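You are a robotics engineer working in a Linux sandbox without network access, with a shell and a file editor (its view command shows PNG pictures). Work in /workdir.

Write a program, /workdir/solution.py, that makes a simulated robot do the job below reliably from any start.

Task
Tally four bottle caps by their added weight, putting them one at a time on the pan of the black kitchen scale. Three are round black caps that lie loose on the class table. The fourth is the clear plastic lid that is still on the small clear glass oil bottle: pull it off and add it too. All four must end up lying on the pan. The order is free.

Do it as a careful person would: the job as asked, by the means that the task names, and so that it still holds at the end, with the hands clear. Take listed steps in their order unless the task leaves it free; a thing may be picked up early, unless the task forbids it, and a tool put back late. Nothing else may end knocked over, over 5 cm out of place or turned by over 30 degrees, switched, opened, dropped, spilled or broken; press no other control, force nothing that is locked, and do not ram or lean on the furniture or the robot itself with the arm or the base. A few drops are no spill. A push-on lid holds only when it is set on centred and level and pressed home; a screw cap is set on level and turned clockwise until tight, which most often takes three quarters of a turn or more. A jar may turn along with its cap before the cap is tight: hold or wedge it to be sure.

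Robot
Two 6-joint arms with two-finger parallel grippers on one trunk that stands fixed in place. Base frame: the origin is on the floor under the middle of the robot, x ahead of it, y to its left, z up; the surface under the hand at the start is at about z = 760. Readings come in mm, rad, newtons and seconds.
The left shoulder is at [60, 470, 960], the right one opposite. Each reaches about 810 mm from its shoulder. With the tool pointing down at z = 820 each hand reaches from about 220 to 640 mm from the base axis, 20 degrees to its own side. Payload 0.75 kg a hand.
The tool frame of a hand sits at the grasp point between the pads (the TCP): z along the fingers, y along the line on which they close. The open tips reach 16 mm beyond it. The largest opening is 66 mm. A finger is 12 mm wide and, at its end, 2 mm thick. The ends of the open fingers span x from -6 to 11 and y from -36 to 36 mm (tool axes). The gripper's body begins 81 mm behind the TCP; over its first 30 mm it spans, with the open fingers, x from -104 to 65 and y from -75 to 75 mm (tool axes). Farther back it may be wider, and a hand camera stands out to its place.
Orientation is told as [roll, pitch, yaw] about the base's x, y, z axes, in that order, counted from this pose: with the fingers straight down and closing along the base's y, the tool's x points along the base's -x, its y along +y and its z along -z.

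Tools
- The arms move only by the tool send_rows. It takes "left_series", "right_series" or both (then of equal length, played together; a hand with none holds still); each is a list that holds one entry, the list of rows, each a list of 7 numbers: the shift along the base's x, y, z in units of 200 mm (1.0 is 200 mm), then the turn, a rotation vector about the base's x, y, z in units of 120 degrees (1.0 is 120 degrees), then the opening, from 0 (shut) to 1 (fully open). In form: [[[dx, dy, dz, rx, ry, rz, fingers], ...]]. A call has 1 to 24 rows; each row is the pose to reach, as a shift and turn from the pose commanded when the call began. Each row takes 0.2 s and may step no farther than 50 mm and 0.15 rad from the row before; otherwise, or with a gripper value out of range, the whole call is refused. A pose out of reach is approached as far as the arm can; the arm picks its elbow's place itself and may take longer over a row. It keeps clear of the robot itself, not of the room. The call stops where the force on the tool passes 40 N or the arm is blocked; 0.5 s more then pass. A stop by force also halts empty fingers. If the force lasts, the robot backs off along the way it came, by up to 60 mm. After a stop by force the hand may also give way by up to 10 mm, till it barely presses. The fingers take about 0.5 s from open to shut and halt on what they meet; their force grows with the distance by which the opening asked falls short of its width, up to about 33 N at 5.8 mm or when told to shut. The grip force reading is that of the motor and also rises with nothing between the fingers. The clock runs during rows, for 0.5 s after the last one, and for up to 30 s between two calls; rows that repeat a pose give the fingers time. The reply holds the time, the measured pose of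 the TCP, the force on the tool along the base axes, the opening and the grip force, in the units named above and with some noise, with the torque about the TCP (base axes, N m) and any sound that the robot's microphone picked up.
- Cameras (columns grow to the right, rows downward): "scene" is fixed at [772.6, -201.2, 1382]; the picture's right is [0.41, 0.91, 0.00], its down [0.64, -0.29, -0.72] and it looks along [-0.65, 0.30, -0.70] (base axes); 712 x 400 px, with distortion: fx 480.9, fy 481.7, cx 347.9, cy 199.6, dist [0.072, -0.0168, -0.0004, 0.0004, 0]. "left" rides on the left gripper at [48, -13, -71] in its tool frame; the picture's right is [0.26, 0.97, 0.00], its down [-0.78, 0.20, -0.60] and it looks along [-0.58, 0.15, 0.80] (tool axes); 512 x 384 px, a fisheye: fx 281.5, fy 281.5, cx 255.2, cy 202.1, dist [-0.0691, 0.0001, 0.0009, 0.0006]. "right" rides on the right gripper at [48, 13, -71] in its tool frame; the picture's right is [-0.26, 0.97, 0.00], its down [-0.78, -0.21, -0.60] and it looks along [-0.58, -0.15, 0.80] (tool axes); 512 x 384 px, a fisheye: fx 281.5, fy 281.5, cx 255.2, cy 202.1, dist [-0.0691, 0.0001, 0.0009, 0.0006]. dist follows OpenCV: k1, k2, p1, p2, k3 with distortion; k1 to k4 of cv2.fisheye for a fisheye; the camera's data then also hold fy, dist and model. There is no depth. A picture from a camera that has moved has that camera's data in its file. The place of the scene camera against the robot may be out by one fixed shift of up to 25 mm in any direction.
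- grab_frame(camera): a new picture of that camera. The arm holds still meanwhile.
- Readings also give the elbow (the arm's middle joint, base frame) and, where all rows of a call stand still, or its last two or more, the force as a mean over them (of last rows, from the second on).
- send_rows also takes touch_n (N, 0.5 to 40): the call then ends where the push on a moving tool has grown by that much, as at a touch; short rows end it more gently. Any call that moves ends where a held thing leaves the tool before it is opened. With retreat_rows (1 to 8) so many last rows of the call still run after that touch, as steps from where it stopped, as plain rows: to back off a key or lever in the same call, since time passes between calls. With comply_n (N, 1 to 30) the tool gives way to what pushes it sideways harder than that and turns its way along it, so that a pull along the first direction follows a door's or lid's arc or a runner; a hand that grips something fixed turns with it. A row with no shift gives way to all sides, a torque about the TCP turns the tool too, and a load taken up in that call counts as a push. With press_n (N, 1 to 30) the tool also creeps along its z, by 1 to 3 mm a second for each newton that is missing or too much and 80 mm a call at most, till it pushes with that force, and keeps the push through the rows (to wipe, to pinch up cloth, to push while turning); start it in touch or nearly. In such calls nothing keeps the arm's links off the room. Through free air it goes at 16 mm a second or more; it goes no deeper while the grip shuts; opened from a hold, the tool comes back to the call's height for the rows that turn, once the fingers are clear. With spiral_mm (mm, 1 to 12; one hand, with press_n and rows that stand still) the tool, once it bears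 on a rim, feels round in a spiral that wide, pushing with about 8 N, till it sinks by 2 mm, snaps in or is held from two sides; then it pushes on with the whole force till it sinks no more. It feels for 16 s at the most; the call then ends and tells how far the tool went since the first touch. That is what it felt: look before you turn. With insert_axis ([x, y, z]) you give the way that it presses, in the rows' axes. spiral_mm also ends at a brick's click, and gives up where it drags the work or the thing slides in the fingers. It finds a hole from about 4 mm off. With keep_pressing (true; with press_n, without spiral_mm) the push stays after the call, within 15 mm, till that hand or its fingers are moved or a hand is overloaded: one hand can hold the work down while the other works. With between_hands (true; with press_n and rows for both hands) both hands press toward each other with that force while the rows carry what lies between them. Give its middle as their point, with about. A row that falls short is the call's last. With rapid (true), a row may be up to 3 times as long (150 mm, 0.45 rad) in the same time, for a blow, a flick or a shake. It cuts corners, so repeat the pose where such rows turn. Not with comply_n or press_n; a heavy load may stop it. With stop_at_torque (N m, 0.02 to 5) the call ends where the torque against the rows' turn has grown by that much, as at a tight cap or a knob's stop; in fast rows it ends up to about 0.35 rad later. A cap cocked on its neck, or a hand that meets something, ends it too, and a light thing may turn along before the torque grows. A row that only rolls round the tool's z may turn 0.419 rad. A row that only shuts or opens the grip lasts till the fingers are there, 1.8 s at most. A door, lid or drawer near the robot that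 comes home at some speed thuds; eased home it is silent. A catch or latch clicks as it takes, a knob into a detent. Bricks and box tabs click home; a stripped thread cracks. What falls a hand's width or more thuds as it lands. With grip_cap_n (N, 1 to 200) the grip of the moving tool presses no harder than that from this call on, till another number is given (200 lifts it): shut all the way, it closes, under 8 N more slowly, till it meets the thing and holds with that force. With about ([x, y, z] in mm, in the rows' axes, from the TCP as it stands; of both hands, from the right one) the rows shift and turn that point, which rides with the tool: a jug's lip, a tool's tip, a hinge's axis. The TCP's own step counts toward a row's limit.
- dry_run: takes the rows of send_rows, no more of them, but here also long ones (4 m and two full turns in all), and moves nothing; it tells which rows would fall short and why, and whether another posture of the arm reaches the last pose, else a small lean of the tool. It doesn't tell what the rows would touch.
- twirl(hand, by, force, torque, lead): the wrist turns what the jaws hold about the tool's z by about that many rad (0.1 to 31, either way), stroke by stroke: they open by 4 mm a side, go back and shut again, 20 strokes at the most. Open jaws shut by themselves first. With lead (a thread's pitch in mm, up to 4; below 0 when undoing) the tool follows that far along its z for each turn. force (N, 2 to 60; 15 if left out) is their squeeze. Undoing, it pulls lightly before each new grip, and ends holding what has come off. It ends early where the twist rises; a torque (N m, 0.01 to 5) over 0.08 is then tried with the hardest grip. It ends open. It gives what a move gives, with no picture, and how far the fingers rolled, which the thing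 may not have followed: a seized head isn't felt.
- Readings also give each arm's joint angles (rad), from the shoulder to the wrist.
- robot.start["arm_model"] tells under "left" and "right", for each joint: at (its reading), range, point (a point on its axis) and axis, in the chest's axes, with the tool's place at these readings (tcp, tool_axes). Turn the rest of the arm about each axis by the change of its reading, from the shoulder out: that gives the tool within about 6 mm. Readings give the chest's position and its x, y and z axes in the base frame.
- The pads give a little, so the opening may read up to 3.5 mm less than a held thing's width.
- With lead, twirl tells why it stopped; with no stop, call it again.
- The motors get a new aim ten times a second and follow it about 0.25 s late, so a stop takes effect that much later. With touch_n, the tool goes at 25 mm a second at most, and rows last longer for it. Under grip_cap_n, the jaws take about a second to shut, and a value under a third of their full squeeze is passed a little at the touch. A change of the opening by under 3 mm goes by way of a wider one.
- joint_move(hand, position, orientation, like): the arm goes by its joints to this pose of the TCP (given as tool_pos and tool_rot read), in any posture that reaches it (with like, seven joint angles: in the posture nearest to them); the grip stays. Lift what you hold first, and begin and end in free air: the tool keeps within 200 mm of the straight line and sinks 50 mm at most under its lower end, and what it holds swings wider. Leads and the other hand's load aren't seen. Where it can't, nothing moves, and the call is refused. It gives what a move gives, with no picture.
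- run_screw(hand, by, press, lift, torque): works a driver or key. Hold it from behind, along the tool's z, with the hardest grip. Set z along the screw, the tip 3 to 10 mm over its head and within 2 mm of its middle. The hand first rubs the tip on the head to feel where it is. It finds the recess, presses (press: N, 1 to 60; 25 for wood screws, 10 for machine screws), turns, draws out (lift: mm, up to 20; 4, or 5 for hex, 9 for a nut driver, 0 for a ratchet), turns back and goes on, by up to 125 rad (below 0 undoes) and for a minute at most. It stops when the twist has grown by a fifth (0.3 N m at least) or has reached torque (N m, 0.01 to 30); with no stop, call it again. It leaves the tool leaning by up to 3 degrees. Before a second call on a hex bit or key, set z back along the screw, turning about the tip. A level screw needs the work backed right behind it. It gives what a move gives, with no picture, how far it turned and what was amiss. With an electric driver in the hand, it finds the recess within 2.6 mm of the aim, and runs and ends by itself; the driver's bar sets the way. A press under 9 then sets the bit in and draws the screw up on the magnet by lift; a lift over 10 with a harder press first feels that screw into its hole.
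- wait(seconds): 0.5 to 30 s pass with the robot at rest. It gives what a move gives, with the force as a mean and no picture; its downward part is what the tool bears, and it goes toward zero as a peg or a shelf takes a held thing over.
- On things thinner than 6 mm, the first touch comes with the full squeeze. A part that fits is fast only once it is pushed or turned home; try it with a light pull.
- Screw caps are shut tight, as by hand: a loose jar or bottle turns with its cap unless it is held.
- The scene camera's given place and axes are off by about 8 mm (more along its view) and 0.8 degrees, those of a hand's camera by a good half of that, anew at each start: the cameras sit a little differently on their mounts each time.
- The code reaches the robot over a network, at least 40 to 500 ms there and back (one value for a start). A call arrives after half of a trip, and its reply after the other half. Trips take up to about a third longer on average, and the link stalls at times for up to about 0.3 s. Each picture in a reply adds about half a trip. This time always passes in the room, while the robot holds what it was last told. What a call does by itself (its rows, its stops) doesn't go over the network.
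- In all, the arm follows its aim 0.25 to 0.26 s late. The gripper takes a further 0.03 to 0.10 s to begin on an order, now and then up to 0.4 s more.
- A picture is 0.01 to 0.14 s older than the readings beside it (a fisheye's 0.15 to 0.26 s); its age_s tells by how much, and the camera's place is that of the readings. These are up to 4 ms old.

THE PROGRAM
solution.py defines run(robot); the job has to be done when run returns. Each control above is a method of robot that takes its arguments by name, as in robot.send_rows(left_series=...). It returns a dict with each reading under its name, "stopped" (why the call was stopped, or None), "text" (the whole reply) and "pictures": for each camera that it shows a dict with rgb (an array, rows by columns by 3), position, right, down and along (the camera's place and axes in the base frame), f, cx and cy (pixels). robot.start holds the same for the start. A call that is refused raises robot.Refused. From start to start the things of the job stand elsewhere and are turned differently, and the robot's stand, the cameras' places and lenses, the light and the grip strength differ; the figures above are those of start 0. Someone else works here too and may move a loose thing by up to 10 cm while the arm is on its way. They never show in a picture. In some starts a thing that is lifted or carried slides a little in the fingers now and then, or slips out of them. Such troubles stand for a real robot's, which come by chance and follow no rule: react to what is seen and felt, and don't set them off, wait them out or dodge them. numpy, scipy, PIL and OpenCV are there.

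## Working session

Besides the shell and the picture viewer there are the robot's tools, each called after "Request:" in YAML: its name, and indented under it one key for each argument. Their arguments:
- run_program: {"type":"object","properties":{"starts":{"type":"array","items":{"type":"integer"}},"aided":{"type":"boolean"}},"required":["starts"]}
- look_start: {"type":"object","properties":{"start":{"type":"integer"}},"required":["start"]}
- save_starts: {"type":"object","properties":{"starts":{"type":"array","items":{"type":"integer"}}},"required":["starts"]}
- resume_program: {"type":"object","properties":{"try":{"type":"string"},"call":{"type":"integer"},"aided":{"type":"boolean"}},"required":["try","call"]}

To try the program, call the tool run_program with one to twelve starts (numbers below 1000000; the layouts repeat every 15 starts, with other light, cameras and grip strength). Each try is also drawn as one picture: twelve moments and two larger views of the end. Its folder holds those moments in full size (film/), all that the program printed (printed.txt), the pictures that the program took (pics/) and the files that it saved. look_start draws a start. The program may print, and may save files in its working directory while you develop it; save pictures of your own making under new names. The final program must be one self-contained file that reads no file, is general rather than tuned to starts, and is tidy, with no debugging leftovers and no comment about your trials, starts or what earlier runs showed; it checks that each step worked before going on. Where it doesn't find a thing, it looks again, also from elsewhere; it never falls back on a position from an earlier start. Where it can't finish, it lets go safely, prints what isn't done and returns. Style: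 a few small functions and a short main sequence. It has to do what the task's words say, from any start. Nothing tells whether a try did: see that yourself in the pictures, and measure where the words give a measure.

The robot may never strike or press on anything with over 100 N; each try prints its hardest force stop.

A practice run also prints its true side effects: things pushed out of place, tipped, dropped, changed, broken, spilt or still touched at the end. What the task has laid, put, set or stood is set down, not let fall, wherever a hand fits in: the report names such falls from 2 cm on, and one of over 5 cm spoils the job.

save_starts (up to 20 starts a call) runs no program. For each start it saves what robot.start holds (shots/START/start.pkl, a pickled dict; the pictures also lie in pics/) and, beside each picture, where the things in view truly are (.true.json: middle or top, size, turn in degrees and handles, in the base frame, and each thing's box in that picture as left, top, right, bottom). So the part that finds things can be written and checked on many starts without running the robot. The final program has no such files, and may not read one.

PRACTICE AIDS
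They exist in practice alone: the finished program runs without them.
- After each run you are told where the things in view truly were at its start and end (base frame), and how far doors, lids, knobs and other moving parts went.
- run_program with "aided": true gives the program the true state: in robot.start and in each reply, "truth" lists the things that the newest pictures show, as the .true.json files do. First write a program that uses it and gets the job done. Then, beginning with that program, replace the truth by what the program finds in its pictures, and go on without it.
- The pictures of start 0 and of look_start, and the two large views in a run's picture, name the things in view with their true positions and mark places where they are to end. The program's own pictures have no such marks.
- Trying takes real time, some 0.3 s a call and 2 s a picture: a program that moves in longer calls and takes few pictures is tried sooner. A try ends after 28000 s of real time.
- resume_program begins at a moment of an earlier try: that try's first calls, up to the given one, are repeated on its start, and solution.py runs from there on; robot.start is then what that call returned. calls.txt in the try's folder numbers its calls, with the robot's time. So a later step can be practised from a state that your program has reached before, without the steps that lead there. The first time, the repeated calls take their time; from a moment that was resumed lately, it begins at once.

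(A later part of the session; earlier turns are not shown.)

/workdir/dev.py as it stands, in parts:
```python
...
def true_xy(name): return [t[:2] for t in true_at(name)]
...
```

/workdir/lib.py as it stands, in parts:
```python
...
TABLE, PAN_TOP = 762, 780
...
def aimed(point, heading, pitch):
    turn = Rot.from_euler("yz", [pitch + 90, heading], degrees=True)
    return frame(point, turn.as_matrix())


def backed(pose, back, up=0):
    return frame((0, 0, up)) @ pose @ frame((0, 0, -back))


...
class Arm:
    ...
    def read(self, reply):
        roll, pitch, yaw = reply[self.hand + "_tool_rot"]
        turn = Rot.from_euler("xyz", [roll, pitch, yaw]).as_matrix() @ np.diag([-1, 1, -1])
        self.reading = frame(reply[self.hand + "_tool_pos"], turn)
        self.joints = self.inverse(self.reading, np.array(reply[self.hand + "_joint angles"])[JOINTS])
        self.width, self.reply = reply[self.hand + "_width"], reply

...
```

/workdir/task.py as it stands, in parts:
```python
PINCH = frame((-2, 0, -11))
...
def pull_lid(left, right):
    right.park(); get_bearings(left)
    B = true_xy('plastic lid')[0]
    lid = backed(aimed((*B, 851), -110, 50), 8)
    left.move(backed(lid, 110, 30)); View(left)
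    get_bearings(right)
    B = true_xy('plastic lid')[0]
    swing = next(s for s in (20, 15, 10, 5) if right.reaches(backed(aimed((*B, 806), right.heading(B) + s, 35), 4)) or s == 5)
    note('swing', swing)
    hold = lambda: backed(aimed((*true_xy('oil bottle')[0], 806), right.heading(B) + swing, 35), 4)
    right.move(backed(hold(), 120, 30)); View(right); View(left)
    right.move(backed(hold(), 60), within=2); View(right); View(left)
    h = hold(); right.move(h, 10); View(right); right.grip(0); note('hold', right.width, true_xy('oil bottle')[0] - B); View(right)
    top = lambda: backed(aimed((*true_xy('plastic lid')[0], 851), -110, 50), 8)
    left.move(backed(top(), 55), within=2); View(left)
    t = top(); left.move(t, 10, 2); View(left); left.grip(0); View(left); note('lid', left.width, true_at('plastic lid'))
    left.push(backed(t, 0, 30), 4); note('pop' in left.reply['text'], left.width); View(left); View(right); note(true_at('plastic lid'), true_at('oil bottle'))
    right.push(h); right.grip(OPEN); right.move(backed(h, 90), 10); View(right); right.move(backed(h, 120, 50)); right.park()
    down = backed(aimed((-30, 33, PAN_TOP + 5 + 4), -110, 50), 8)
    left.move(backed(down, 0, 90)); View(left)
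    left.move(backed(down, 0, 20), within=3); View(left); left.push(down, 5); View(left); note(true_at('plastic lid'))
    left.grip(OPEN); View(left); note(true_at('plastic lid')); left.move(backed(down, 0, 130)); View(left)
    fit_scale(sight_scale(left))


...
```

```bash
cd /workdir
cat runs/008_start22/notes.txt; cat > mv.py <<'E'
import pickle,sys,numpy as np
for run in sys.argv[1:]:
    st,L=pickle.load(open(f'{run}/log.pkl','rb')); last={}; print(run)
    for i,(c,r,s,k) in enumerate(L):
        for t in r.get('truth',[]):
            if t['name'] in('kitchen scale','oil bottle','thermometer','spatula'):
                p=np.array(t['centre'])
                if t['name'] in last and abs(p-last[t['name']]).max()>(0 if t['name']=='kitchen scale' else 1): print('  ',i+1,s['time'],t['name'],p-last[t['name']])
                last[t['name']]=p
E
python3 mv.py runs/008*
```

```text
[2 7.9] mount left [-6.8  5.4  0.3] 0.73
[2 7.9] find scale left [412. -50.   0.] 0.93
[2 7.9] scale left [0. 3. 4.] 0.94 fit 108 0.15 [-0.   0.1  0.   0.7 -0.9  0.2  3.4  8.6 -0.2 -3.6]
[2 7.9] scale left [-3.  3. -2.] 0.85 fit 90 0.35 [-0.  -0.1  0.1 -0.2  0.5  2.6 -4.9 -8.2 -0.4 -2.4]
[3 12.7] scale left [-9.  0. -2.] 0.68 fit 99 0.4 [-1.4 -0.8  0.2  0.4 -0.1 -4.6  1.9  1.2  0.2  2.8]
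[4 15.5] scale left [-9. -9. -4.] 0.62 fit 91 0.4 [-0.8  0.4  0.2  0.4 -1.9 -1.  -5.4  2.3  2.6  0.6]
[7 23.1] mount right [ 2.4 -1.4  0.8] 0.78
[7 23.1] find scale right [404. -74.   0.] 0.94
[7 23.1] scale right [-3.  3.  0.] 0.97 fit 118 0.15 [-0.   0.1  0.   0.3 -0.5  0.2  4.8 -4.3 -0.2  0.8]
[7 23.1] scale right [ 0.  0. -2.] 0.78 fit 106 0.15 [-0.   0.  -0.1  0.2 -0.3 -0.3 -0.1 -2.   0.1 -0.4]
[8 27.6] scale right [ 3. -3.  0.] 0.94 fit 114 0.15 [-0.  -0.   0.  -0.   0.   0.1 -0.4  1.  -0.4  0.1]
[9 30.4] scale right [  3. -12.  -2.] 0.73 fit 114 0.35 [ 0.  -0.4  0.1  0.1  0.2 -0.7  2.2  2.5 -0.3 -0.3]
[9 30.4] swing 20
[14 43.5] hold 47.9 [0. 0.]
[18 49.6] lid 45.1 [array([ 63., 127., 851.,   1.])]
[18 52.5]   !! left None ['heard: pop'] 45.1 [1.4, -1.3, -3.7]
[18 52.5] True 45.1
[20 52.5] [array([ 60., 128., 873.,   1.])] [array([ 65., 125., 807.,   1.])]
[24 73.4] [array([-33.,  33., 792.,   1.])]
[25 74.7] [array([-33.,  32., 785.,   0.])]
[27 81.3] scale left [3. 0. 0.] 0.91 fit 108 0.15 [ 0.   0.1 -0.1 -0.1  0.4 -0.2 -0.4  0.6 -0.5  0.1]
[28 83.7] scale left [-18.   3.   0.] 0.38
[29 86.1] clear 9.8
[30 88.4] at cap [-0.4 -1.9  0.4]
[30 89.7] width 26.6
[33 97.9] put [-0.3 -0.1 -0.4] 26.6 [  0.   3. 789.   0.]
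[35 104.7] scale left [3. 0. 0.] 0.9 fit 109 0.15 [-0.   0.  -0.  -0.1 -0.1  0.1 -0.9  0.  -0.6 -0. ]
[36 110.2] scale right [0. 0. 0.] 0.89 fit 113 0.15 [ 0.  -0.  -0.2 -0.5  0.4  0.6  1.3 -1.1 -1.3 -0.3]
[37 113.0] scale right [ 0. -3. -2.] 0.3
[38 115.3] clear 8.01
[39 117.6] at cap [ 1.1  0.3 -0.1]
[39 118.9] width 26.4
[42 125.8] put [ 0.8  1.4 -1.6] 26.4 [  2.  -2. 788.   1.]
[44 133.1] scale right [ 3. -3.  0.] 0.9 fit 113 0.15 [-0.  -0.1  0.1  0.  -0.1  0.   0.2  0.1 -0.5  0. ]
[45 135.6] scale right [ 0. -3.  0.] 0.73 fit 99 0.35 [-0.   0.  -0.  -0.2 -0.1  0.2 -0.1 -0.1 -0.1 -0. ]
[46 137.9] clear 9.8
[47 140.2] at cap [-0.3 -2.6 -1.6]
[47 141.6] width 26.1
[50 148.6] put [-0.6  0.4 -0.1] 26.1 [  4.   0. 791.   1.]
[52 154.7] scale right [ 6. -3.  0.] 0.91 fit 115 0.15 [-0.  -0.   0.1  0.3  0.1 -0.1  0.1 -0.  -0.3  0. ]
runs/008_start21
   2 8.8 thermometer [   2. -582.    0.]
   3 14.1 thermometer [ -2. 582.   0.]
   15 48.0 oil bottle [2. 0. 0.]
   21 68.2 oil bottle [2. 1. 0.]
   25 85.2 oil bottle [-2.  0.  0.]
   25 85.2 kitchen scale [-2.  0.  0.]
runs/008_start22
   15 43.5 oil bottle [2. 0. 1.]
   18 49.6 oil bottle [-4.  3.  0.]
   19 52.5 oil bottle [ 2. -1.  0.]
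   21 58.7 oil bottle [3. 1. 0.]
   25 74.7 oil bottle [-4.  2.  0.]
   25 74.7 kitchen scale [-3.  1.  0.]
   26 77.4 kitchen scale [0. 1. 0.]
```

View /workdir/runs/008_start22/film.png

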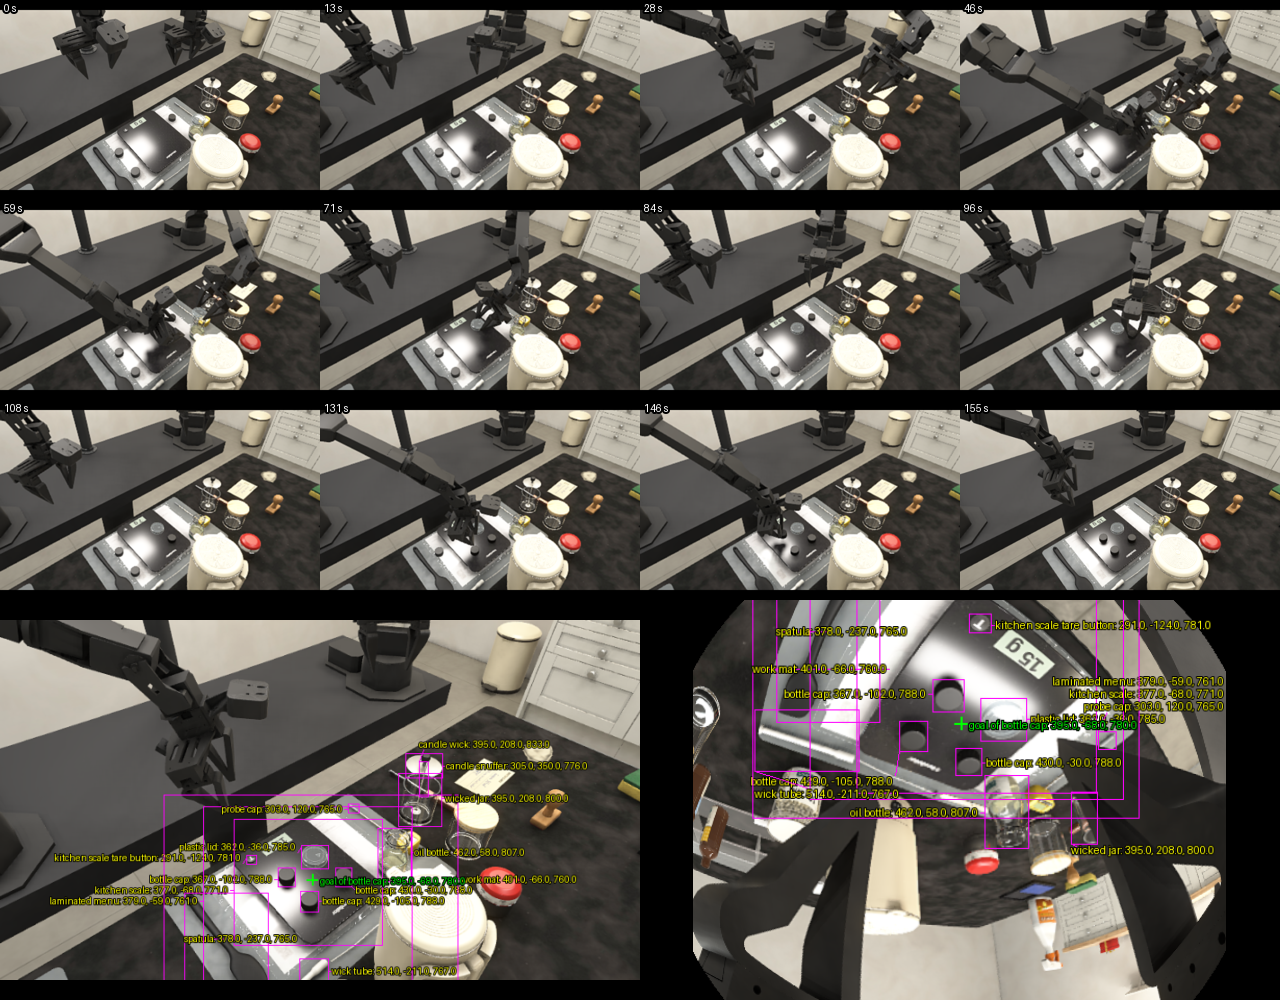

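```bash
cd /workdir && python3 - <<'E'
s=open('task.py').read()
s=s.replace("backed(aimed((*true_xy('plastic lid')[0], 851), -110, 50), 8)","aimed((*true_xy('plastic lid')[0], 851), -110, 50) @ PINCH")
s=s.replace("backed(aimed((-30, 33, PAN_TOP + 5 + 4), -110, 50), 8)","aimed((-30, 33, PAN_TOP + 13), -110, 50) @ PINCH")
open('task.py','w').write(s)
E
cat lib.py task.py dev.py > solution.py
```

```text
(no output)
```

Request:
run_program:
  starts: [23,24,25,26,27,28,29,30,31,32]
  aided: true

```text
start 23: the program ran to its end; ended at 150 s after 117 calls; force stops 0; side effects: none; picture: runs/009_start23/film.png
truly, at the start (base frame, mm): bottle cap middle [400.0, 100.0, 770.0], turned -90.0 degrees; kitchen scale pan top [448.0, -20.0, 780.0], turned -90.0 degrees; bottle cap middle [400.0, -140.0, 770.0], turned -90.0 degrees; bottle cap middle [490.0, -140.0, 770.0], turned -90.0 degrees; oil bottle middle [493.0, 108.0, 807.0], turned 87.0 degrees; kitchen scale tare button middle [344.0, -75.0, 781.0], slid to -0.0 (shut 0.0, open 2.0); kitchen scale middle [430.0, -20.0, 771.0], turned -90.0 degrees; spatula middle [428.0, -187.0, 765.0], turned -1.0 degrees; laminated menu middle [432.0, -10.0, 761.0], turned -91.0 degrees; work mat middle [450.0, -15.0, 760.0], turned -90.0 degrees; plastic lid middle [493.0, 108.0, 851.0], turned 87.0 degrees; probe cap middle [353.0, 171.0, 765.0], turned -89.0 degrees; candle wick middle [445.0, 258.0, 833.0], turned -90.0 degrees; wick tube middle [564.0, -161.0, 767.0], turned 2.0 degrees; melter lid middle [650.0, -14.0, 938.0], turned 174.0 degrees; candle wick middle [569.0, -26.0, 765.0], turned -3.0 degrees
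truly, at the end (base frame, mm): bottle cap middle [487.0, 20.0, 788.0], turned -91.0 degrees; kitchen scale pan top [448.0, -20.0, 780.0], turned -90.0 degrees; bottle cap middle [417.0, -56.0, 788.0], turned -90.0 degrees; bottle cap middle [481.0, -55.0, 788.0], turned -91.0 degrees; oil bottle middle [491.0, 109.0, 807.0], turned 87.0 degrees; kitchen scale tare button middle [344.0, -75.0, 781.0], slid to -0.0 (shut 0.0, open 2.0); plastic lid middle [412.0, 13.0, 785.0], turned 88.0 degrees; kitchen scale middle [430.0, -20.0, 771.0], turned -90.0 degrees; spatula middle [428.0, -187.0, 765.0], turned -1.0 degrees; laminated menu middle [432.0, -10.0, 761.0], turned -91.0 degrees; work mat middle [450.0, -16.0, 760.0], turned -90.0 degrees; candle wick middle [445.0, 258.0, 833.0], turned -90.0 degrees; probe cap middle [353.0, 170.0, 764.0], turned -89.0 degrees; wicked jar middle [445.0, 258.0, 800.0], turned -90.0 degrees; wick tube middle [564.0, -161.0, 767.0], turned 2.0 degrees; candle wick middle [569.0, -26.0, 765.0], turned -3.0 degrees
truly, parts that move: kitchen scale tare button slides from 0 (shut) to 2 (open) mm: -0 at the start, -0 to -0 on the way, -0 at the end; power button slides from 0 (shut) to 1 (open) mm: -0 at the start, -0 to -0 on the way, -0 at the end; unit button slides from 0 (shut) to 1 (open) mm: -0 at the start, -0 to -0 on the way, -0 at the end; dial turns from 0 (shut) to 355 (open) degrees: 0 at the start, 0 to 0 on the way, 0 at the end; melter heat switch turns from 0 (shut) to 14 (open) degrees: -0 at the start, -0 to -0 on the way, -0 at the end; lighter button slides from 0 (shut) to 1 (open) mm: -0 at the start, -0 to -0 on the way, -0 at the end

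start 24: the program ran to its end; ended at 158 s after 114 calls; force stops 0; side effects: none; picture: runs/009_start24/film.png
truly, at the start (base frame, mm): bottle cap middle [350.0, 150.0, 770.0], turned -90.0 degrees; kitchen scale pan top [398.0, 30.0, 780.0], turned -90.0 degrees; bottle cap middle [350.0, -90.0, 770.0], turned -90.0 degrees; bottle cap middle [440.0, -90.0, 770.0], turned -90.0 degrees; oil bottle middle [440.0, 155.0, 807.0], turned -90.0 degrees; plastic lid middle [440.0, 155.0, 851.0], turned -90.0 degrees; candle wick middle [395.0, 308.0, 833.0], turned -90.0 degrees; kitchen scale tare button middle [294.0, -25.0, 781.0], slid to -0.0 (shut 0.0, open 2.0); probe cap middle [303.0, 220.0, 765.0], turned -89.0 degrees; wicked jar middle [395.0, 308.0, 800.0], turned -90.0 degrees; thermometer middle [377.0, 222.0, 774.0], turned -89.0 degrees; kitchen scale middle [380.0, 30.0, 771.0], turned -90.0 degrees; laminated menu middle [382.0, 40.0, 761.0], turned -91.0 degrees; spatula middle [378.0, -137.0, 765.0], turned -1.0 degrees; wooden lid middle [510.0, 310.0, 839.0], turned -90.0 degrees; work mat middle [401.0, 34.0, 760.0], turned -90.0 degrees
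truly, at the end (base frame, mm): bottle cap middle [437.0, 68.0, 788.0], turned -90.0 degrees; kitchen scale pan top [398.0, 30.0, 780.0], turned -90.0 degrees; bottle cap middle [368.0, -5.0, 788.0], turned -90.0 degrees; bottle cap middle [429.0, -4.0, 788.0], turned -90.0 degrees; oil bottle middle [442.0, 156.0, 807.0], turned -88.0 degrees; kitchen scale tare button middle [294.0, -25.0, 781.0], slid to -0.0 (shut 0.0, open 2.0); plastic lid middle [365.0, 62.0, 785.0], turned -89.0 degrees; kitchen scale middle [380.0, 30.0, 771.0], turned -90.0 degrees; spatula middle [378.0, -137.0, 765.0], turned -1.0 degrees; candle wick middle [395.0, 308.0, 833.0], turned -90.0 degrees; laminated menu middle [382.0, 40.0, 761.0], turned -91.0 degrees; work mat middle [401.0, 34.0, 760.0], turned -90.0 degrees; probe cap middle [303.0, 220.0, 764.0], turned -89.0 degrees; wicked jar middle [395.0, 308.0, 800.0], turned -90.0 degrees; wick tube middle [514.0, -111.0, 767.0], turned 2.0 degrees; melter lid middle [600.0, 36.0, 938.0], turned 174.0 degrees
truly, parts that move: kitchen scale tare button slides from 0 (shut) to 2 (open) mm: -0 at the start, -0 to -0 on the way, -0 at the end; power button slides from 0 (shut) to 1 (open) mm: -0 at the start, -0 to -0 on the way, -0 at the end; unit button slides from 0 (shut) to 1 (open) mm: -0 at the start, -0 to -0 on the way, -0 at the end; dial turns from 0 (shut) to 355 (open) degrees: 0 at the start, 0 to 0 on the way, 0 at the end; melter heat switch turns from 0 (shut) to 14 (open) degrees: -0 at the start, -0 to -0 on the way, -0 at the end; lighter button slides from 0 (shut) to 1 (open) mm: -0 at the start, -0 to -0 on the way, -0 at the end

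start 25: the program ran to its end; ended at 154 s after 117 calls; force stops 0; side effects: none; picture: runs/009_start25/film.png
truly, at the start (base frame, mm): bottle cap middle [350.0, 100.0, 770.0], turned -90.0 degrees; kitchen scale pan top [398.0, -20.0, 780.0], turned -90.0 degrees; bottle cap middle [350.0, -140.0, 770.0], turned -90.0 degrees; bottle cap middle [440.0, -140.0, 770.0], turned -90.0 degrees; oil bottle middle [440.0, 105.0, 807.0], turned -90.0 degrees; plastic lid middle [440.0, 105.0, 851.0], turned -90.0 degrees; candle wick middle [395.0, 258.0, 833.0], turned -90.0 degrees; kitchen scale tare button middle [294.0, -75.0, 781.0], slid to -0.0 (shut 0.0, open 2.0); wooden lid middle [510.0, 260.0, 839.0], turned -90.0 degrees; wicked jar middle [395.0, 258.0, 800.0], turned -90.0 degrees; kitchen scale middle [380.0, -20.0, 771.0], turned -90.0 degrees; spatula middle [378.0, -187.0, 765.0], turned -1.0 degrees; wick sticker middle [395.0, 258.0, 771.0], turned -90.0 degrees; thermometer middle [377.0, 172.0, 774.0], turned -89.0 degrees; laminated menu middle [382.0, -10.0, 761.0], turned -91.0 degrees; probe cap middle [303.0, 170.0, 765.0], turned -89.0 degrees
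truly, at the end (base frame, mm): bottle cap middle [436.0, 15.0, 788.0], turned -90.0 degrees; kitchen scale pan top [398.0, -20.0, 780.0], turned -90.0 degrees; bottle cap middle [369.0, -57.0, 788.0], turned -90.0 degrees; bottle cap middle [432.0, -58.0, 788.0], turned -91.0 degrees; oil bottle middle [445.0, 107.0, 807.0], turned -90.0 degrees; kitchen scale tare button middle [294.0, -75.0, 781.0], slid to -0.0 (shut 0.0, open 2.0); kitchen scale middle [380.0, -20.0, 771.0], turned -90.0 degrees; plastic lid middle [369.0, 12.0, 785.0], turned -89.0 degrees; spatula middle [378.0, -187.0, 765.0], turned -1.0 degrees; candle wick middle [395.0, 258.0, 833.0], turned -90.0 degrees; laminated menu middle [382.0, -10.0, 761.0], turned -91.0 degrees; work mat middle [400.0, -16.0, 760.0], turned -90.0 degrees; wicked jar middle [395.0, 258.0, 800.0], turned -90.0 degrees; probe cap middle [303.0, 170.0, 764.0], turned -89.0 degrees; candle snuffer middle [305.0, 400.0, 776.0], turned -90.0 degrees; wick tube middle [514.0, -161.0, 767.0], turned 2.0 degrees
truly, parts that move: kitchen scale tare button slides from 0 (shut) to 2 (open) mm: -0 at the start, -0 to -0 on the way, -0 at the end; unit button slides from 0 (shut) to 1 (open) mm: -0 at the start, -0 to -0 on the way, -0 at the end; power button slides from 0 (shut) to 1 (open) mm: -0 at the start, -0 to -0 on the way, -0 at the end; dial turns from 0 (shut) to 355 (open) degrees: 0 at the start, 0 to 0 on the way, 0 at the end; melter heat switch turns from 0 (shut) to 14 (open) degrees: -0 at the start, -0 to -0 on the way, -0 at the end; lighter button slides from 0 (shut) to 1 (open) mm: -0 at the start, -0 to -0 on the way, -0 at the end

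start 26: the program ran to its end; ended at 149 s after 115 calls; force stops 0; side effects: none; picture: runs/009_start26/film.png
truly, at the start (base frame, mm): bottle cap middle [350.0, 100.0, 770.0], turned -90.0 degrees; kitchen scale pan top [398.0, -20.0, 780.0], turned -90.0 degrees; bottle cap middle [350.0, -140.0, 770.0], turned -90.0 degrees; bottle cap middle [440.0, -140.0, 770.0], turned -90.0 degrees; oil bottle middle [440.0, 105.0, 807.0], turned -90.0 degrees; plastic lid middle [440.0, 105.0, 851.0], turned -90.0 degrees; kitchen scale tare button middle [294.0, -75.0, 781.0], slid to -0.0 (shut 0.0, open 2.0); probe cap middle [303.0, 171.0, 765.0], turned -89.0 degrees; candle wick middle [395.0, 258.0, 833.0], turned -90.0 degrees; kitchen scale middle [380.0, -20.0, 771.0], turned -90.0 degrees; spatula middle [378.0, -187.0, 765.0], turned -1.0 degrees; wicked jar middle [395.0, 258.0, 800.0], turned -90.0 degrees; thermometer middle [377.0, 172.0, 774.0], turned -89.0 degrees; laminated menu middle [382.0, -10.0, 761.0], turned -91.0 degrees; work mat middle [400.0, -15.0, 760.0], turned -90.0 degrees; wooden lid middle [510.0, 260.0, 839.0], turned -90.0 degrees
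truly, at the end (base frame, mm): bottle cap middle [350.0, 100.0, 770.0], turned -90.0 degrees; kitchen scale pan top [398.0, -20.0, 780.0], turned -90.0 degrees; bottle cap middle [368.0, -56.0, 788.0], turned -90.0 degrees; bottle cap middle [432.0, -57.0, 788.0], turned -90.0 degrees; oil bottle middle [446.0, 114.0, 807.0], turned -87.0 degrees; kitchen scale tare button middle [294.0, -75.0, 781.0], slid to -0.0 (shut 0.0, open 2.0); kitchen scale middle [380.0, -20.0, 771.0], turned -90.0 degrees; spatula middle [378.0, -187.0, 765.0], turned -1.0 degrees; candle wick middle [395.0, 258.0, 833.0], turned -90.0 degrees; laminated menu middle [382.0, -10.0, 761.0], turned -91.0 degrees; work mat middle [401.0, -16.0, 760.0], turned -90.0 degrees; probe cap middle [303.0, 170.0, 765.0], turned -89.0 degrees; wicked jar middle [395.0, 258.0, 800.0], turned -90.0 degrees; candle snuffer middle [305.0, 400.0, 776.0], turned -90.0 degrees; plastic lid middle [446.0, 114.0, 851.0], turned -86.0 degrees; wick tube middle [514.0, -161.0, 767.0], turned 2.0 degrees
truly, parts that move: kitchen scale tare button slides from 0 (shut) to 2 (open) mm: -0 at the start, -0 to -0 on the way, -0 at the end; power button slides from 0 (shut) to 1 (open) mm: -0 at the start, -0 to -0 on the way, -0 at the end; unit button slides from 0 (shut) to 1 (open) mm: -0 at the start, -0 to -0 on the way, -0 at the end; dial turns from 0 (shut) to 355 (open) degrees: 0 at the start, 0 to 0 on the way, 0 at the end; melter heat switch turns from 0 (shut) to 14 (open) degrees: -0 at the start, -0 to -0 on the way, -0 at the end; lighter button slides from 0 (shut) to 1 (open) mm: -0 at the start, -0 to -0 on the way, -0 at the end

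start 27: the program ran to its end; ended at 186 s after 116 calls; force stops 0; side effects: none; picture: runs/009_start27/film.png
truly, at the start (base frame, mm): bottle cap middle [350.0, 100.0, 770.0], turned -90.0 degrees; kitchen scale pan top [398.0, -20.0, 780.0], turned -90.0 degrees; bottle cap middle [350.0, -140.0, 770.0], turned -90.0 degrees; bottle cap middle [440.0, -140.0, 770.0], turned -90.0 degrees; oil bottle middle [440.0, 105.0, 807.0], turned -90.0 degrees; plastic lid middle [440.0, 105.0, 851.0], turned -90.0 degrees; kitchen scale tare button middle [294.0, -75.0, 781.0], slid to -0.0 (shut 0.0, open 2.0); candle wick middle [395.0, 258.0, 833.0], turned -90.0 degrees; spatula middle [378.0, -187.0, 765.0], turned -1.0 degrees; kitchen scale middle [380.0, -20.0, 771.0], turned -90.0 degrees; probe cap middle [303.0, 170.0, 765.0], turned -89.0 degrees; wicked jar middle [395.0, 258.0, 800.0], turned -90.0 degrees; laminated menu middle [382.0, -10.0, 761.0], turned -91.0 degrees; work mat middle [400.0, -16.0, 760.0], turned -90.0 degrees; wooden lid middle [510.0, 260.0, 839.0], turned -90.0 degrees; thermometer middle [377.0, 172.0, 774.0], turned -89.0 degrees
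truly, at the end (base frame, mm): bottle cap middle [434.0, 13.0, 788.0], turned -90.0 degrees; kitchen scale pan top [398.0, -20.0, 780.0], turned -90.0 degrees; bottle cap middle [367.0, -55.0, 788.0], turned -89.0 degrees; bottle cap middle [432.0, -58.0, 788.0], turned -91.0 degrees; oil bottle middle [440.0, 106.0, 807.0], turned -90.0 degrees; kitchen scale tare button middle [294.0, -75.0, 781.0], slid to -0.0 (shut 0.0, open 2.0); plastic lid middle [365.0, 12.0, 785.0], turned -89.0 degrees; kitchen scale middle [380.0, -20.0, 771.0], turned -90.0 degrees; candle wick middle [395.0, 258.0, 833.0], turned -90.0 degrees; spatula middle [378.0, -187.0, 765.0], turned -1.0 degrees; laminated menu middle [382.0, -10.0, 761.0], turned -91.0 degrees; work mat middle [401.0, -16.0, 760.0], turned -90.0 degrees; wicked jar middle [395.0, 258.0, 800.0], turned -90.0 degrees; probe cap middle [303.0, 170.0, 764.0], turned -89.0 degrees; candle snuffer middle [305.0, 400.0, 776.0], turned -90.0 degrees; wick tube middle [514.0, -161.0, 767.0], turned 2.0 degrees
truly, parts that move: kitchen scale tare button slides from 0 (shut) to 2 (open) mm: -0 at the start, -0 to -0 on the way, -0 at the end; unit button slides from 0 (shut) to 1 (open) mm: -0 at the start, -0 to -0 on the way, -0 at the end; power button slides from 0 (shut) to 1 (open) mm: -0 at the start, -0 to -0 on the way, -0 at the end; dial turns from 0 (shut) to 355 (open) degrees: 0 at the start, 0 to 0 on the way, 0 at the end; melter heat switch turns from 0 (shut) to 14 (open) degrees: -0 at the start, -0 to -0 on the way, -0 at the end; lighter button slides from 0 (shut) to 1 (open) mm: -0 at the start, -0 to -0 on the way, -0 at the end

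start 28: the program ran to its end; ended at 157 s after 122 calls; force stops 0; side effects: none; picture: runs/009_start28/film.png
truly, at the start (base frame, mm): bottle cap middle [350.0, 100.0, 770.0], turned -90.0 degrees; kitchen scale pan top [398.0, -20.0, 780.0], turned -90.0 degrees; bottle cap middle [350.0, -140.0, 770.0], turned -90.0 degrees; bottle cap middle [440.0, -140.0, 770.0], turned -90.0 degrees; oil bottle middle [440.0, 105.0, 807.0], turned -90.0 degrees; kitchen scale tare button middle [294.0, -75.0, 781.0], slid to -0.0 (shut 0.0, open 2.0); plastic lid middle [440.0, 105.0, 851.0], turned -90.0 degrees; spatula middle [378.0, -187.0, 765.0], turned -1.0 degrees; kitchen scale middle [380.0, -20.0, 771.0], turned -90.0 degrees; laminated menu middle [382.0, -10.0, 761.0], turned -91.0 degrees; candle wick middle [395.0, 258.0, 833.0], turned -90.0 degrees; work mat middle [400.0, -15.0, 760.0], turned -90.0 degrees; probe cap middle [303.0, 171.0, 765.0], turned -89.0 degrees; wick tube middle [514.0, -161.0, 767.0], turned 2.0 degrees; wicked jar middle [395.0, 258.0, 800.0], turned -90.0 degrees; melter lid middle [600.0, -14.0, 938.0], turned 174.0 degrees
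truly, at the end (base frame, mm): bottle cap middle [434.0, 17.0, 788.0], turned -90.0 degrees; kitchen scale pan top [398.0, -20.0, 780.0], turned -90.0 degrees; bottle cap middle [368.0, -55.0, 788.0], turned -89.0 degrees; bottle cap middle [432.0, -56.0, 788.0], turned -90.0 degrees; oil bottle middle [442.0, 108.0, 807.0], turned -90.0 degrees; kitchen scale tare button middle [294.0, -75.0, 781.0], slid to -0.0 (shut 0.0, open 2.0); kitchen scale middle [380.0, -20.0, 771.0], turned -90.0 degrees; plastic lid middle [364.0, 15.0, 785.0], turned -90.0 degrees; spatula middle [378.0, -187.0, 765.0], turned -1.0 degrees; candle wick middle [395.0, 258.0, 833.0], turned -90.0 degrees; laminated menu middle [382.0, -10.0, 761.0], turned -91.0 degrees; work mat middle [401.0, -16.0, 760.0], turned -90.0 degrees; wicked jar middle [395.0, 258.0, 800.0], turned -90.0 degrees; probe cap middle [303.0, 171.0, 765.0], turned -89.0 degrees; wick tube middle [514.0, -161.0, 767.0], turned 2.0 degrees; arc lighter middle [379.0, 324.0, 767.0], turned -87.0 degrees
truly, parts that move: kitchen scale tare button slides from 0 (shut) to 2 (open) mm: -0 at the start, -0 to -0 on the way, -0 at the end; power button slides from 0 (shut) to 1 (open) mm: -0 at the start, -0 to -0 on the way, -0 at the end; unit button slides from 0 (shut) to 1 (open) mm: -0 at the start, -0 to -0 on the way, -0 at the end; dial turns from 0 (shut) to 355 (open) degrees: 0 at the start, 0 to 0 on the way, 0 at the end; melter heat switch turns from 0 (shut) to 14 (open) degrees: -0 at the start, -0 to -0 on the way, -0 at the end; lighter button slides from 0 (shut) to 1 (open) mm: -0 at the start, -0 to -0 on the way, -0 at the end

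start 29: the program ran to its end; ended at 184 s after 123 calls; force stops 0; side effects: none; picture: runs/009_start29/film.png
truly, at the start (base frame, mm): bottle cap middle [400.0, 150.0, 770.0], turned -90.0 degrees; kitchen scale pan top [448.0, 30.0, 780.0], turned -90.0 degrees; bottle cap middle [400.0, -90.0, 770.0], turned -90.0 degrees; bottle cap middle [490.0, -90.0, 770.0], turned -90.0 degrees; oil bottle middle [490.0, 155.0, 807.0], turned -90.0 degrees; kitchen scale tare button middle [344.0, -25.0, 781.0], slid to -0.0 (shut 0.0, open 2.0); candle wick middle [445.0, 308.0, 833.0], turned -90.0 degrees; plastic lid middle [490.0, 155.0, 851.0], turned -90.0 degrees; spatula middle [428.0, -137.0, 765.0], turned -1.0 degrees; probe cap middle [353.0, 221.0, 765.0], turned -89.0 degrees; wicked jar middle [445.0, 308.0, 800.0], turned -90.0 degrees; kitchen scale middle [430.0, 30.0, 771.0], turned -90.0 degrees; wick sticker middle [445.0, 308.0, 771.0], turned -90.0 degrees; laminated menu middle [432.0, 40.0, 761.0], turned -91.0 degrees; wooden lid middle [560.0, 310.0, 839.0], turned -90.0 degrees; work mat middle [450.0, 35.0, 760.0], turned -90.0 degrees
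truly, at the end (base frame, mm): bottle cap middle [486.0, 67.0, 788.0], turned -90.0 degrees; kitchen scale pan top [448.0, 30.0, 780.0], turned -90.0 degrees; bottle cap middle [415.0, -6.0, 788.0], turned -88.0 degrees; bottle cap middle [534.0, -79.0, 770.0], turned 99.0 degrees; oil bottle middle [489.0, 157.0, 807.0], turned -90.0 degrees; kitchen scale tare button middle [344.0, -25.0, 781.0], slid to -0.0 (shut 0.0, open 2.0); plastic lid middle [416.0, 63.0, 785.0], turned -89.0 degrees; kitchen scale middle [430.0, 30.0, 771.0], turned -90.0 degrees; spatula middle [428.0, -136.0, 765.0], turned -3.0 degrees; laminated menu middle [432.0, 40.0, 761.0], turned -91.0 degrees; work mat middle [451.0, 35.0, 760.0], turned -90.0 degrees; probe cap middle [354.0, 221.0, 765.0], turned -89.0 degrees; candle wick middle [445.0, 308.0, 833.0], turned -90.0 degrees; wick tube middle [564.0, -111.0, 767.0], turned 2.0 degrees; wicked jar middle [445.0, 308.0, 800.0], turned -90.0 degrees; wick sticker middle [445.0, 308.0, 771.0], turned -90.0 degrees
truly, parts that move: kitchen scale tare button slides from 0 (shut) to 2 (open) mm: -0 at the start, -0 to -0 on the way, -0 at the end; lighter button slides from 0 (shut) to 1 (open) mm: -0 at the start, -0 to -0 on the way, -0 at the end; power button slides from 0 (shut) to 1 (open) mm: -0 at the start, -0 to -0 on the way, -0 at the end; unit button slides from 0 (shut) to 1 (open) mm: -0 at the start, -0 to -0 on the way, -0 at the end; dial turns from 0 (shut) to 355 (open) degrees: 0 at the start, 0 to 0 on the way, 0 at the end; melter heat switch turns from 0 (shut) to 14 (open) degrees: -0 at the start, -0 to -0 on the way, -0 at the end

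start 30: the program ran to its end; ended at 157 s after 117 calls; force stops 0; side effects: none; picture: runs/009_start30/film.png
truly, at the start (base frame, mm): bottle cap middle [350.0, 100.0, 770.0], turned -90.0 degrees; kitchen scale pan top [398.0, -20.0, 780.0], turned -90.0 degrees; bottle cap middle [350.0, -140.0, 770.0], turned -90.0 degrees; bottle cap middle [440.0, -140.0, 770.0], turned -90.0 degrees; oil bottle middle [440.0, 105.0, 807.0], turned -90.0 degrees; plastic lid middle [440.0, 105.0, 851.0], turned -90.0 degrees; candle wick middle [395.0, 258.0, 833.0], turned -90.0 degrees; probe cap middle [303.0, 171.0, 765.0], turned -89.0 degrees; thermometer middle [377.0, 172.0, 774.0], turned -89.0 degrees; wicked jar middle [395.0, 258.0, 800.0], turned -90.0 degrees; kitchen scale middle [380.0, -20.0, 771.0], turned -90.0 degrees; wooden lid middle [510.0, 260.0, 839.0], turned -90.0 degrees; laminated menu middle [382.0, -10.0, 761.0], turned -91.0 degrees; kitchen scale tare button middle [294.0, -75.0, 781.0], slid to -0.0 (shut 0.0, open 2.0); work mat middle [400.0, -15.0, 760.0], turned -90.0 degrees; spatula middle [378.0, -187.0, 765.0], turned -1.0 degrees
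truly, at the end (base frame, mm): bottle cap middle [434.0, 16.0, 788.0], turned -90.0 degrees; kitchen scale pan top [398.0, -20.0, 780.0], turned -90.0 degrees; bottle cap middle [372.0, -57.0, 788.0], turned -90.0 degrees; bottle cap middle [435.0, -59.0, 788.0], turned -90.0 degrees; oil bottle middle [449.0, 103.0, 807.0], turned -89.0 degrees; kitchen scale tare button middle [294.0, -75.0, 781.0], slid to -0.0 (shut 0.0, open 2.0); kitchen scale middle [380.0, -20.0, 771.0], turned -90.0 degrees; plastic lid middle [368.0, 14.0, 785.0], turned -89.0 degrees; spatula middle [378.0, -187.0, 765.0], turned -1.0 degrees; candle wick middle [395.0, 258.0, 833.0], turned -90.0 degrees; laminated menu middle [382.0, -10.0, 761.0], turned -91.0 degrees; work mat middle [401.0, -16.0, 760.0], turned -90.0 degrees; wicked jar middle [395.0, 258.0, 800.0], turned -90.0 degrees; probe cap middle [303.0, 171.0, 764.0], turned -89.0 degrees; candle snuffer middle [305.0, 400.0, 776.0], turned -90.0 degrees; wick tube middle [514.0, -161.0, 767.0], turned 2.0 degrees
truly, parts that move: kitchen scale tare button slides from 0 (shut) to 2 (open) mm: -0 at the start, -0 to -0 on the way, -0 at the end; power button slides from 0 (shut) to 1 (open) mm: -0 at the start, -0 to -0 on the way, -0 at the end; unit button slides from 0 (shut) to 1 (open) mm: -0 at the start, -0 to -0 on the way, -0 at the end; dial turns from 0 (shut) to 355 (open) degrees: 0 at the start, 0 to 0 on the way, 0 at the end; melter heat switch turns from 0 (shut) to 14 (open) degrees: -0 at the start, -0 to -0 on the way, -0 at the end; lighter button slides from 0 (shut) to 1 (open) mm: -0 at the start, -0 to -0 on the way, -0 at the end

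start 31: the program ran to its end; ended at 152 s after 117 calls; force stops 0; side effects: none; picture: runs/009_start31/film.png
truly, at the start (base frame, mm): bottle cap middle [350.0, 100.0, 770.0], turned -90.0 degrees; kitchen scale pan top [398.0, -20.0, 780.0], turned -90.0 degrees; bottle cap middle [350.0, -140.0, 770.0], turned -90.0 degrees; bottle cap middle [440.0, -140.0, 770.0], turned -90.0 degrees; oil bottle middle [440.0, 105.0, 807.0], turned -90.0 degrees; plastic lid middle [440.0, 105.0, 851.0], turned -90.0 degrees; candle wick middle [395.0, 258.0, 833.0], turned -90.0 degrees; probe cap middle [303.0, 171.0, 765.0], turned -89.0 degrees; thermometer middle [377.0, 172.0, 774.0], turned -89.0 degrees; wicked jar middle [395.0, 258.0, 800.0], turned -90.0 degrees; kitchen scale tare button middle [294.0, -75.0, 781.0], slid to -0.0 (shut 0.0, open 2.0); kitchen scale middle [380.0, -20.0, 771.0], turned -90.0 degrees; wooden lid middle [510.0, 260.0, 839.0], turned -90.0 degrees; laminated menu middle [382.0, -10.0, 761.0], turned -91.0 degrees; work mat middle [400.0, -15.0, 760.0], turned -90.0 degrees; spatula middle [378.0, -187.0, 765.0], turned -1.0 degrees
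truly, at the end (base frame, mm): bottle cap middle [351.0, 85.0, 770.0], turned -92.0 degrees; kitchen scale pan top [398.0, -20.0, 780.0], turned -90.0 degrees; bottle cap middle [371.0, -54.0, 788.0], turned -86.0 degrees; bottle cap middle [433.0, -58.0, 788.0], turned -91.0 degrees; oil bottle middle [441.0, 104.0, 807.0], turned -88.0 degrees; kitchen scale tare button middle [294.0, -76.0, 781.0], slid to -0.0 (shut 0.0, open 2.0); plastic lid middle [357.0, 11.0, 785.0], turned -96.0 degrees; kitchen scale middle [380.0, -21.0, 771.0], turned -90.0 degrees; spatula middle [378.0, -187.0, 765.0], turned -1.0 degrees; candle wick middle [395.0, 258.0, 833.0], turned -90.0 degrees; laminated menu middle [382.0, -11.0, 761.0], turned -91.0 degrees; work mat middle [400.0, -16.0, 760.0], turned -90.0 degrees; wicked jar middle [395.0, 258.0, 800.0], turned -90.0 degrees; probe cap middle [303.0, 171.0, 764.0], turned -89.0 degrees; lighter button middle [395.0, 325.0, 775.0], slid to -0.0 (shut 0.0, open 1.0); candle snuffer middle [305.0, 400.0, 776.0], turned -90.0 degrees
truly, parts that move: kitchen scale tare button slides from 0 (shut) to 2 (open) mm: -0 at the start, -0 to -0 on the way, -0 at the end; lighter button slides from 0 (shut) to 1 (open) mm: -0 at the start, -0 to -0 on the way, -0 at the end; power button slides from 0 (shut) to 1 (open) mm: -0 at the start, -0 to -0 on the way, -0 at the end; unit button slides from 0 (shut) to 1 (open) mm: -0 at the start, -0 to -0 on the way, -0 at the end; dial turns from 0 (shut) to 355 (open) degrees: 0 at the start, 0 to 0 on the way, 0 at the end; melter heat switch turns from 0 (shut) to 14 (open) degrees: -0 at the start, -0 to -0 on the way, -0 at the end

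start 32: the program ran to its end; ended at 196 s after 122 calls; force stops 0; side effects: none; picture: runs/009_start32/film.png
truly, at the start (base frame, mm): bottle cap middle [350.0, 100.0, 770.0], turned -90.0 degrees; kitchen scale pan top [398.0, -20.0, 780.0], turned -90.0 degrees; bottle cap middle [350.0, -140.0, 770.0], turned -90.0 degrees; bottle cap middle [440.0, -140.0, 770.0], turned -90.0 degrees; oil bottle middle [440.0, 105.0, 807.0], turned -90.0 degrees; plastic lid middle [440.0, 105.0, 851.0], turned -90.0 degrees; kitchen scale tare button middle [294.0, -75.0, 781.0], slid to -0.0 (shut 0.0, open 2.0); candle wick middle [395.0, 258.0, 833.0], turned -90.0 degrees; spatula middle [378.0, -187.0, 765.0], turned -1.0 degrees; kitchen scale middle [380.0, -20.0, 771.0], turned -90.0 degrees; probe cap middle [303.0, 170.0, 765.0], turned -89.0 degrees; wicked jar middle [395.0, 258.0, 800.0], turned -90.0 degrees; laminated menu middle [382.0, -10.0, 761.0], turned -91.0 degrees; work mat middle [400.0, -16.0, 760.0], turned -90.0 degrees; wooden lid middle [510.0, 260.0, 839.0], turned -90.0 degrees; thermometer middle [377.0, 172.0, 774.0], turned -89.0 degrees
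truly, at the end (base frame, mm): bottle cap middle [436.0, 14.0, 788.0], turned -89.0 degrees; kitchen scale pan top [398.0, -20.0, 780.0], turned -90.0 degrees; bottle cap middle [365.0, -56.0, 788.0], turned -89.0 degrees; bottle cap middle [431.0, -56.0, 788.0], turned -90.0 degrees; oil bottle middle [443.0, 105.0, 807.0], turned -90.0 degrees; kitchen scale tare button middle [294.0, -75.0, 781.0], slid to -0.0 (shut 0.0, open 2.0); kitchen scale middle [380.0, -20.0, 771.0], turned -90.0 degrees; plastic lid middle [368.0, 14.0, 785.0], turned -90.0 degrees; candle wick middle [395.0, 258.0, 833.0], turned -90.0 degrees; spatula middle [378.0, -187.0, 765.0], turned -1.0 degrees; laminated menu middle [382.0, -10.0, 761.0], turned -91.0 degrees; work mat middle [401.0, -16.0, 760.0], turned -90.0 degrees; wicked jar middle [395.0, 258.0, 800.0], turned -90.0 degrees; probe cap middle [303.0, 170.0, 764.0], turned -89.0 degrees; wick tube middle [514.0, -161.0, 767.0], turned 2.0 degrees; arc lighter middle [379.0, 324.0, 767.0], turned -87.0 degrees
truly, parts that move: kitchen scale tare button slides from 0 (shut) to 2 (open) mm: -0 at the start, -0 to -0 on the way, -0 at the end; power button slides from 0 (shut) to 1 (open) mm: -0 at the start, -0 to -0 on the way, -0 at the end; unit button slides from 0 (shut) to 1 (open) mm: -0 at the start, -0 to -0 on the way, -0 at the end; dial turns from 0 (shut) to 355 (open) degrees: 0 at the start, 0 to 0 on the way, 0 at the end; melter heat switch turns from 0 (shut) to 14 (open) degrees: -0 at the start, -0 to -0 on the way, -0 at the end; lighter button slides from 0 (shut) to 1 (open) mm: -0 at the start, -0 to -0 on the way, -0 at the end
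```

```bash
cd /workdir; grep -h -E "MOVED|!!" runs/009*/notes.txt | grep -v "heard: pop" | cut -c1-200; python3 mv.py runs/009_start{26,29,31}; head -24 runs/009_start26/notes.txt | grep -v right; echo; grep -v right runs/009_start31/notes.txt | head -21; echo; tail -14 runs/009_start29/notes.txt | head -8
```

```text
[13 45.8]   !! right None ['right hand out of reach, approached as far as the arm can: row 1 (row 1: joint 2 at its end (1 is at the shoulder); short by 10.0 mm and 0.017 rad)'] 66.0 [-13.6, -12.0, 6.
[20 61.5]   !! right None ['right hand out of reach, approached as far as the arm can: row 1 (row 1: joint 2 at its end (1 is at the shoulder); short by 10.0 mm and 0.017 rad)'] 46.9 [17.8, 19.5, 2.4]
runs/009_start26
   2 7.8 thermometer [   2. -582.    0.]
   3 12.6 thermometer [ -2. 582.   0.]
   18 47.5 oil bottle [-6.  4.  0.]
   19 50.4 oil bottle [ 4. -3.  0.]
   21 56.1 oil bottle [ 0. -2.  0.]
   25 70.7 oil bottle [7. 3. 0.]
   32 91.4 oil bottle [5. 1. 2.]
   33 93.7 oil bottle [0. 2. 0.]
   34 97.6 oil bottle [-2.  1. -2.]
   35 100.1 oil bottle [-3.  3.  0.]
runs/009_start29
   2 8.5 thermometer [   2. -582.    0.]
   3 13.1 thermometer [ -2. 582.   0.]
   18 56.7 oil bottle [-3.  2.  0.]
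runs/009_start31
   2 7.9 thermometer [   2. -582.    0.]
   3 12.3 thermometer [ -2. 582.   0.]
   17 46.9 oil bottle [-6.  3. -1.]
   18 48.8 oil bottle [-6.  3.  0.]
   19 51.7 oil bottle [11. -6.  1.]
   21 57.5 oil bottle [ 2. -2. -1.]
   31 91.9 kitchen scale [ 0. -1.  0.]
[2 7.8] mount left [-2.5 -2.2  1.7] 0.64
[2 7.8] find scale left [412. -34.   0.] 0.75
[2 7.8] scale left [ 0.  3. -2.] 0.79 fit 85 0.35 [ 0.1  0.4  0.3 -1.2  0.3 -0.3 -7.6 -9.8 -0.4  2.7]
[2 7.8] scale left [-9.  6. -4.] 0.79 fit 106 0.35 [ -0.3  -0.4  -0.1   2.6   1.8  10.2   8.1 -18.4   0.1  -9.3]
[3 12.6] scale left [-9.  3.  0.] 0.86 fit 108 0.35 [-0.8 -0.5  0.2  1.  -0.6 -3.5  7.4  5.5 -0.6  2.4]
[4 15.3] scale left [-18.  18.   2.] 0.64 fit 67 1.1 [ -2.9   0.4  -1.3  -2.   -3.3   4.7 -40.1 -25.3  -3.   -7.4]
[9 30.2] swing 20
[14 40.0] hold 46.9 [0. 0.]
[18 47.5] lid 0.0 [array([ 36., 129., 851.,   1.])]
[18 50.4] False 0.0
[20 50.4] [array([ 40., 126., 851.,   1.])] [array([ 41., 126., 807.,   1.])]
[24 69.2] [array([ 41., 124., 851.,   0.])]
[25 70.7] [array([ 48., 127., 851.,   0.])]
[27 77.1] scale left [-12. -18.   0.] 0.29
[28 79.6] scale left [ -9. -18.  -6.] 0.4
[29 81.9] clear 12.18
[30 84.2] at cap [-1.4  0.5  0.9]
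[30 85.5] width 0.0

[2 7.9] mount left [ 4.1 -5.7  1.5] 0.71
[2 7.9] find scale left [388. -10.   6.] 0.83
[2 7.9] scale left [ 6. -6. -6.] 0.92 fit 108 0.4 [-0.2 -0.1 -0.1  2.8 -1.5  1.6 11.1 22.7 -0.2  2.8]
[2 7.9] scale left [15. -3.  2.] 0.89 fit 104 0.5 [  0.1  -1.    0.7  -0.6   2.1  -2.2  -3.5 -20.6  -2.2  -0.4]
[3 12.3] scale left [ 3. -3.  0.] 0.86 fit 97 0.4 [ 0.   0.3  0.1 -0.7 -0.3  1.4 -6.1  0.  -1.4 -1. ]
[4 15.0] scale left [  9. -15.   2.] 0.72 fit 85 0.6 [-0.2 -0.3  0.6 -1.4  0.6 -0.8 -2.6 -1.8 -0.5  0.1]
[9 29.5] swing 20
[14 39.5] hold 46.8 [0. 0.]
[18 48.8] lid 45.5 [array([ 29., 132., 851.,   1.])]
[18 51.7]   !! left None ['heard: pop'] 45.5 [5.7, -3.1, -0.2]
[18 51.7] True 45.5
[20 51.7] [array([ 17., 126., 876.,   1.])] [array([ 41., 126., 808.,   1.])]
[24 72.2] [array([-41.,  34., 791.,   1.])]
[25 73.5] [array([-41.,  34., 785.,   0.])]
[27 79.9] scale left [ 0. 15.  0.] 0.71 fit 95 0.35 [ 0.  -0.1  0.   0.7 -1.3  1.1 -0.8 -0.1 -1.   0. ]
[28 82.4] scale left [9. 9. 2.] 0.6 fit 77 0.6 [ 0.  -0.3  0.3  1.2 -0.2 -3.8 -0.1 -1.7  0.1  0.8]
[29 86.3] clear 11.21
[30 88.6] at cap [ 1.6 -2.   6.4]
[30 89.9] width 0.0
[33 96.7] put [ 0.5 -0.2  1.2] 0.0 [-82.  70. 770.   0.]
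[35 103.0] scale left [-9. -6. -4.] 0.84 fit 93 0.35 [-0.1 -0.2  0.  -1.6  0.3  2.4 -0.8 -0.5 -0.6  0.1]

[35 120.8] scale left [0. 3. 0.] 0.94 fit 113 0.15 [ 0.  -0.1 -0.   0.   0.  -0.1 -0.2  0.2 -0.3 -0. ]
[36 127.1] scale right [  6. -12.  -2.] 0.84 fit 89 0.4 [ 0.2 -0.3  0.3  1.  -0.5  0.8 -0.1 -0.1 -0.7  0.1]
[37 130.3] scale right [ 6.  3. -4.] 0.41
[38 134.6] clear 9.08
[39 137.3] at cap [0.  0.4 2.2]
[39 139.0] width 0.1
[42 149.6] put [ 0.5 -0.2  1.2] 0.1 [  6.  72. 788.   0.]
[44 157.2] scale right [-3. -3.  2.] 0.79 fit 95 0.6 [ 0.1 -0.3  0.2 -0.6 -0.1 -0.2 -0.3  0.4  0.6 -0.2]
```

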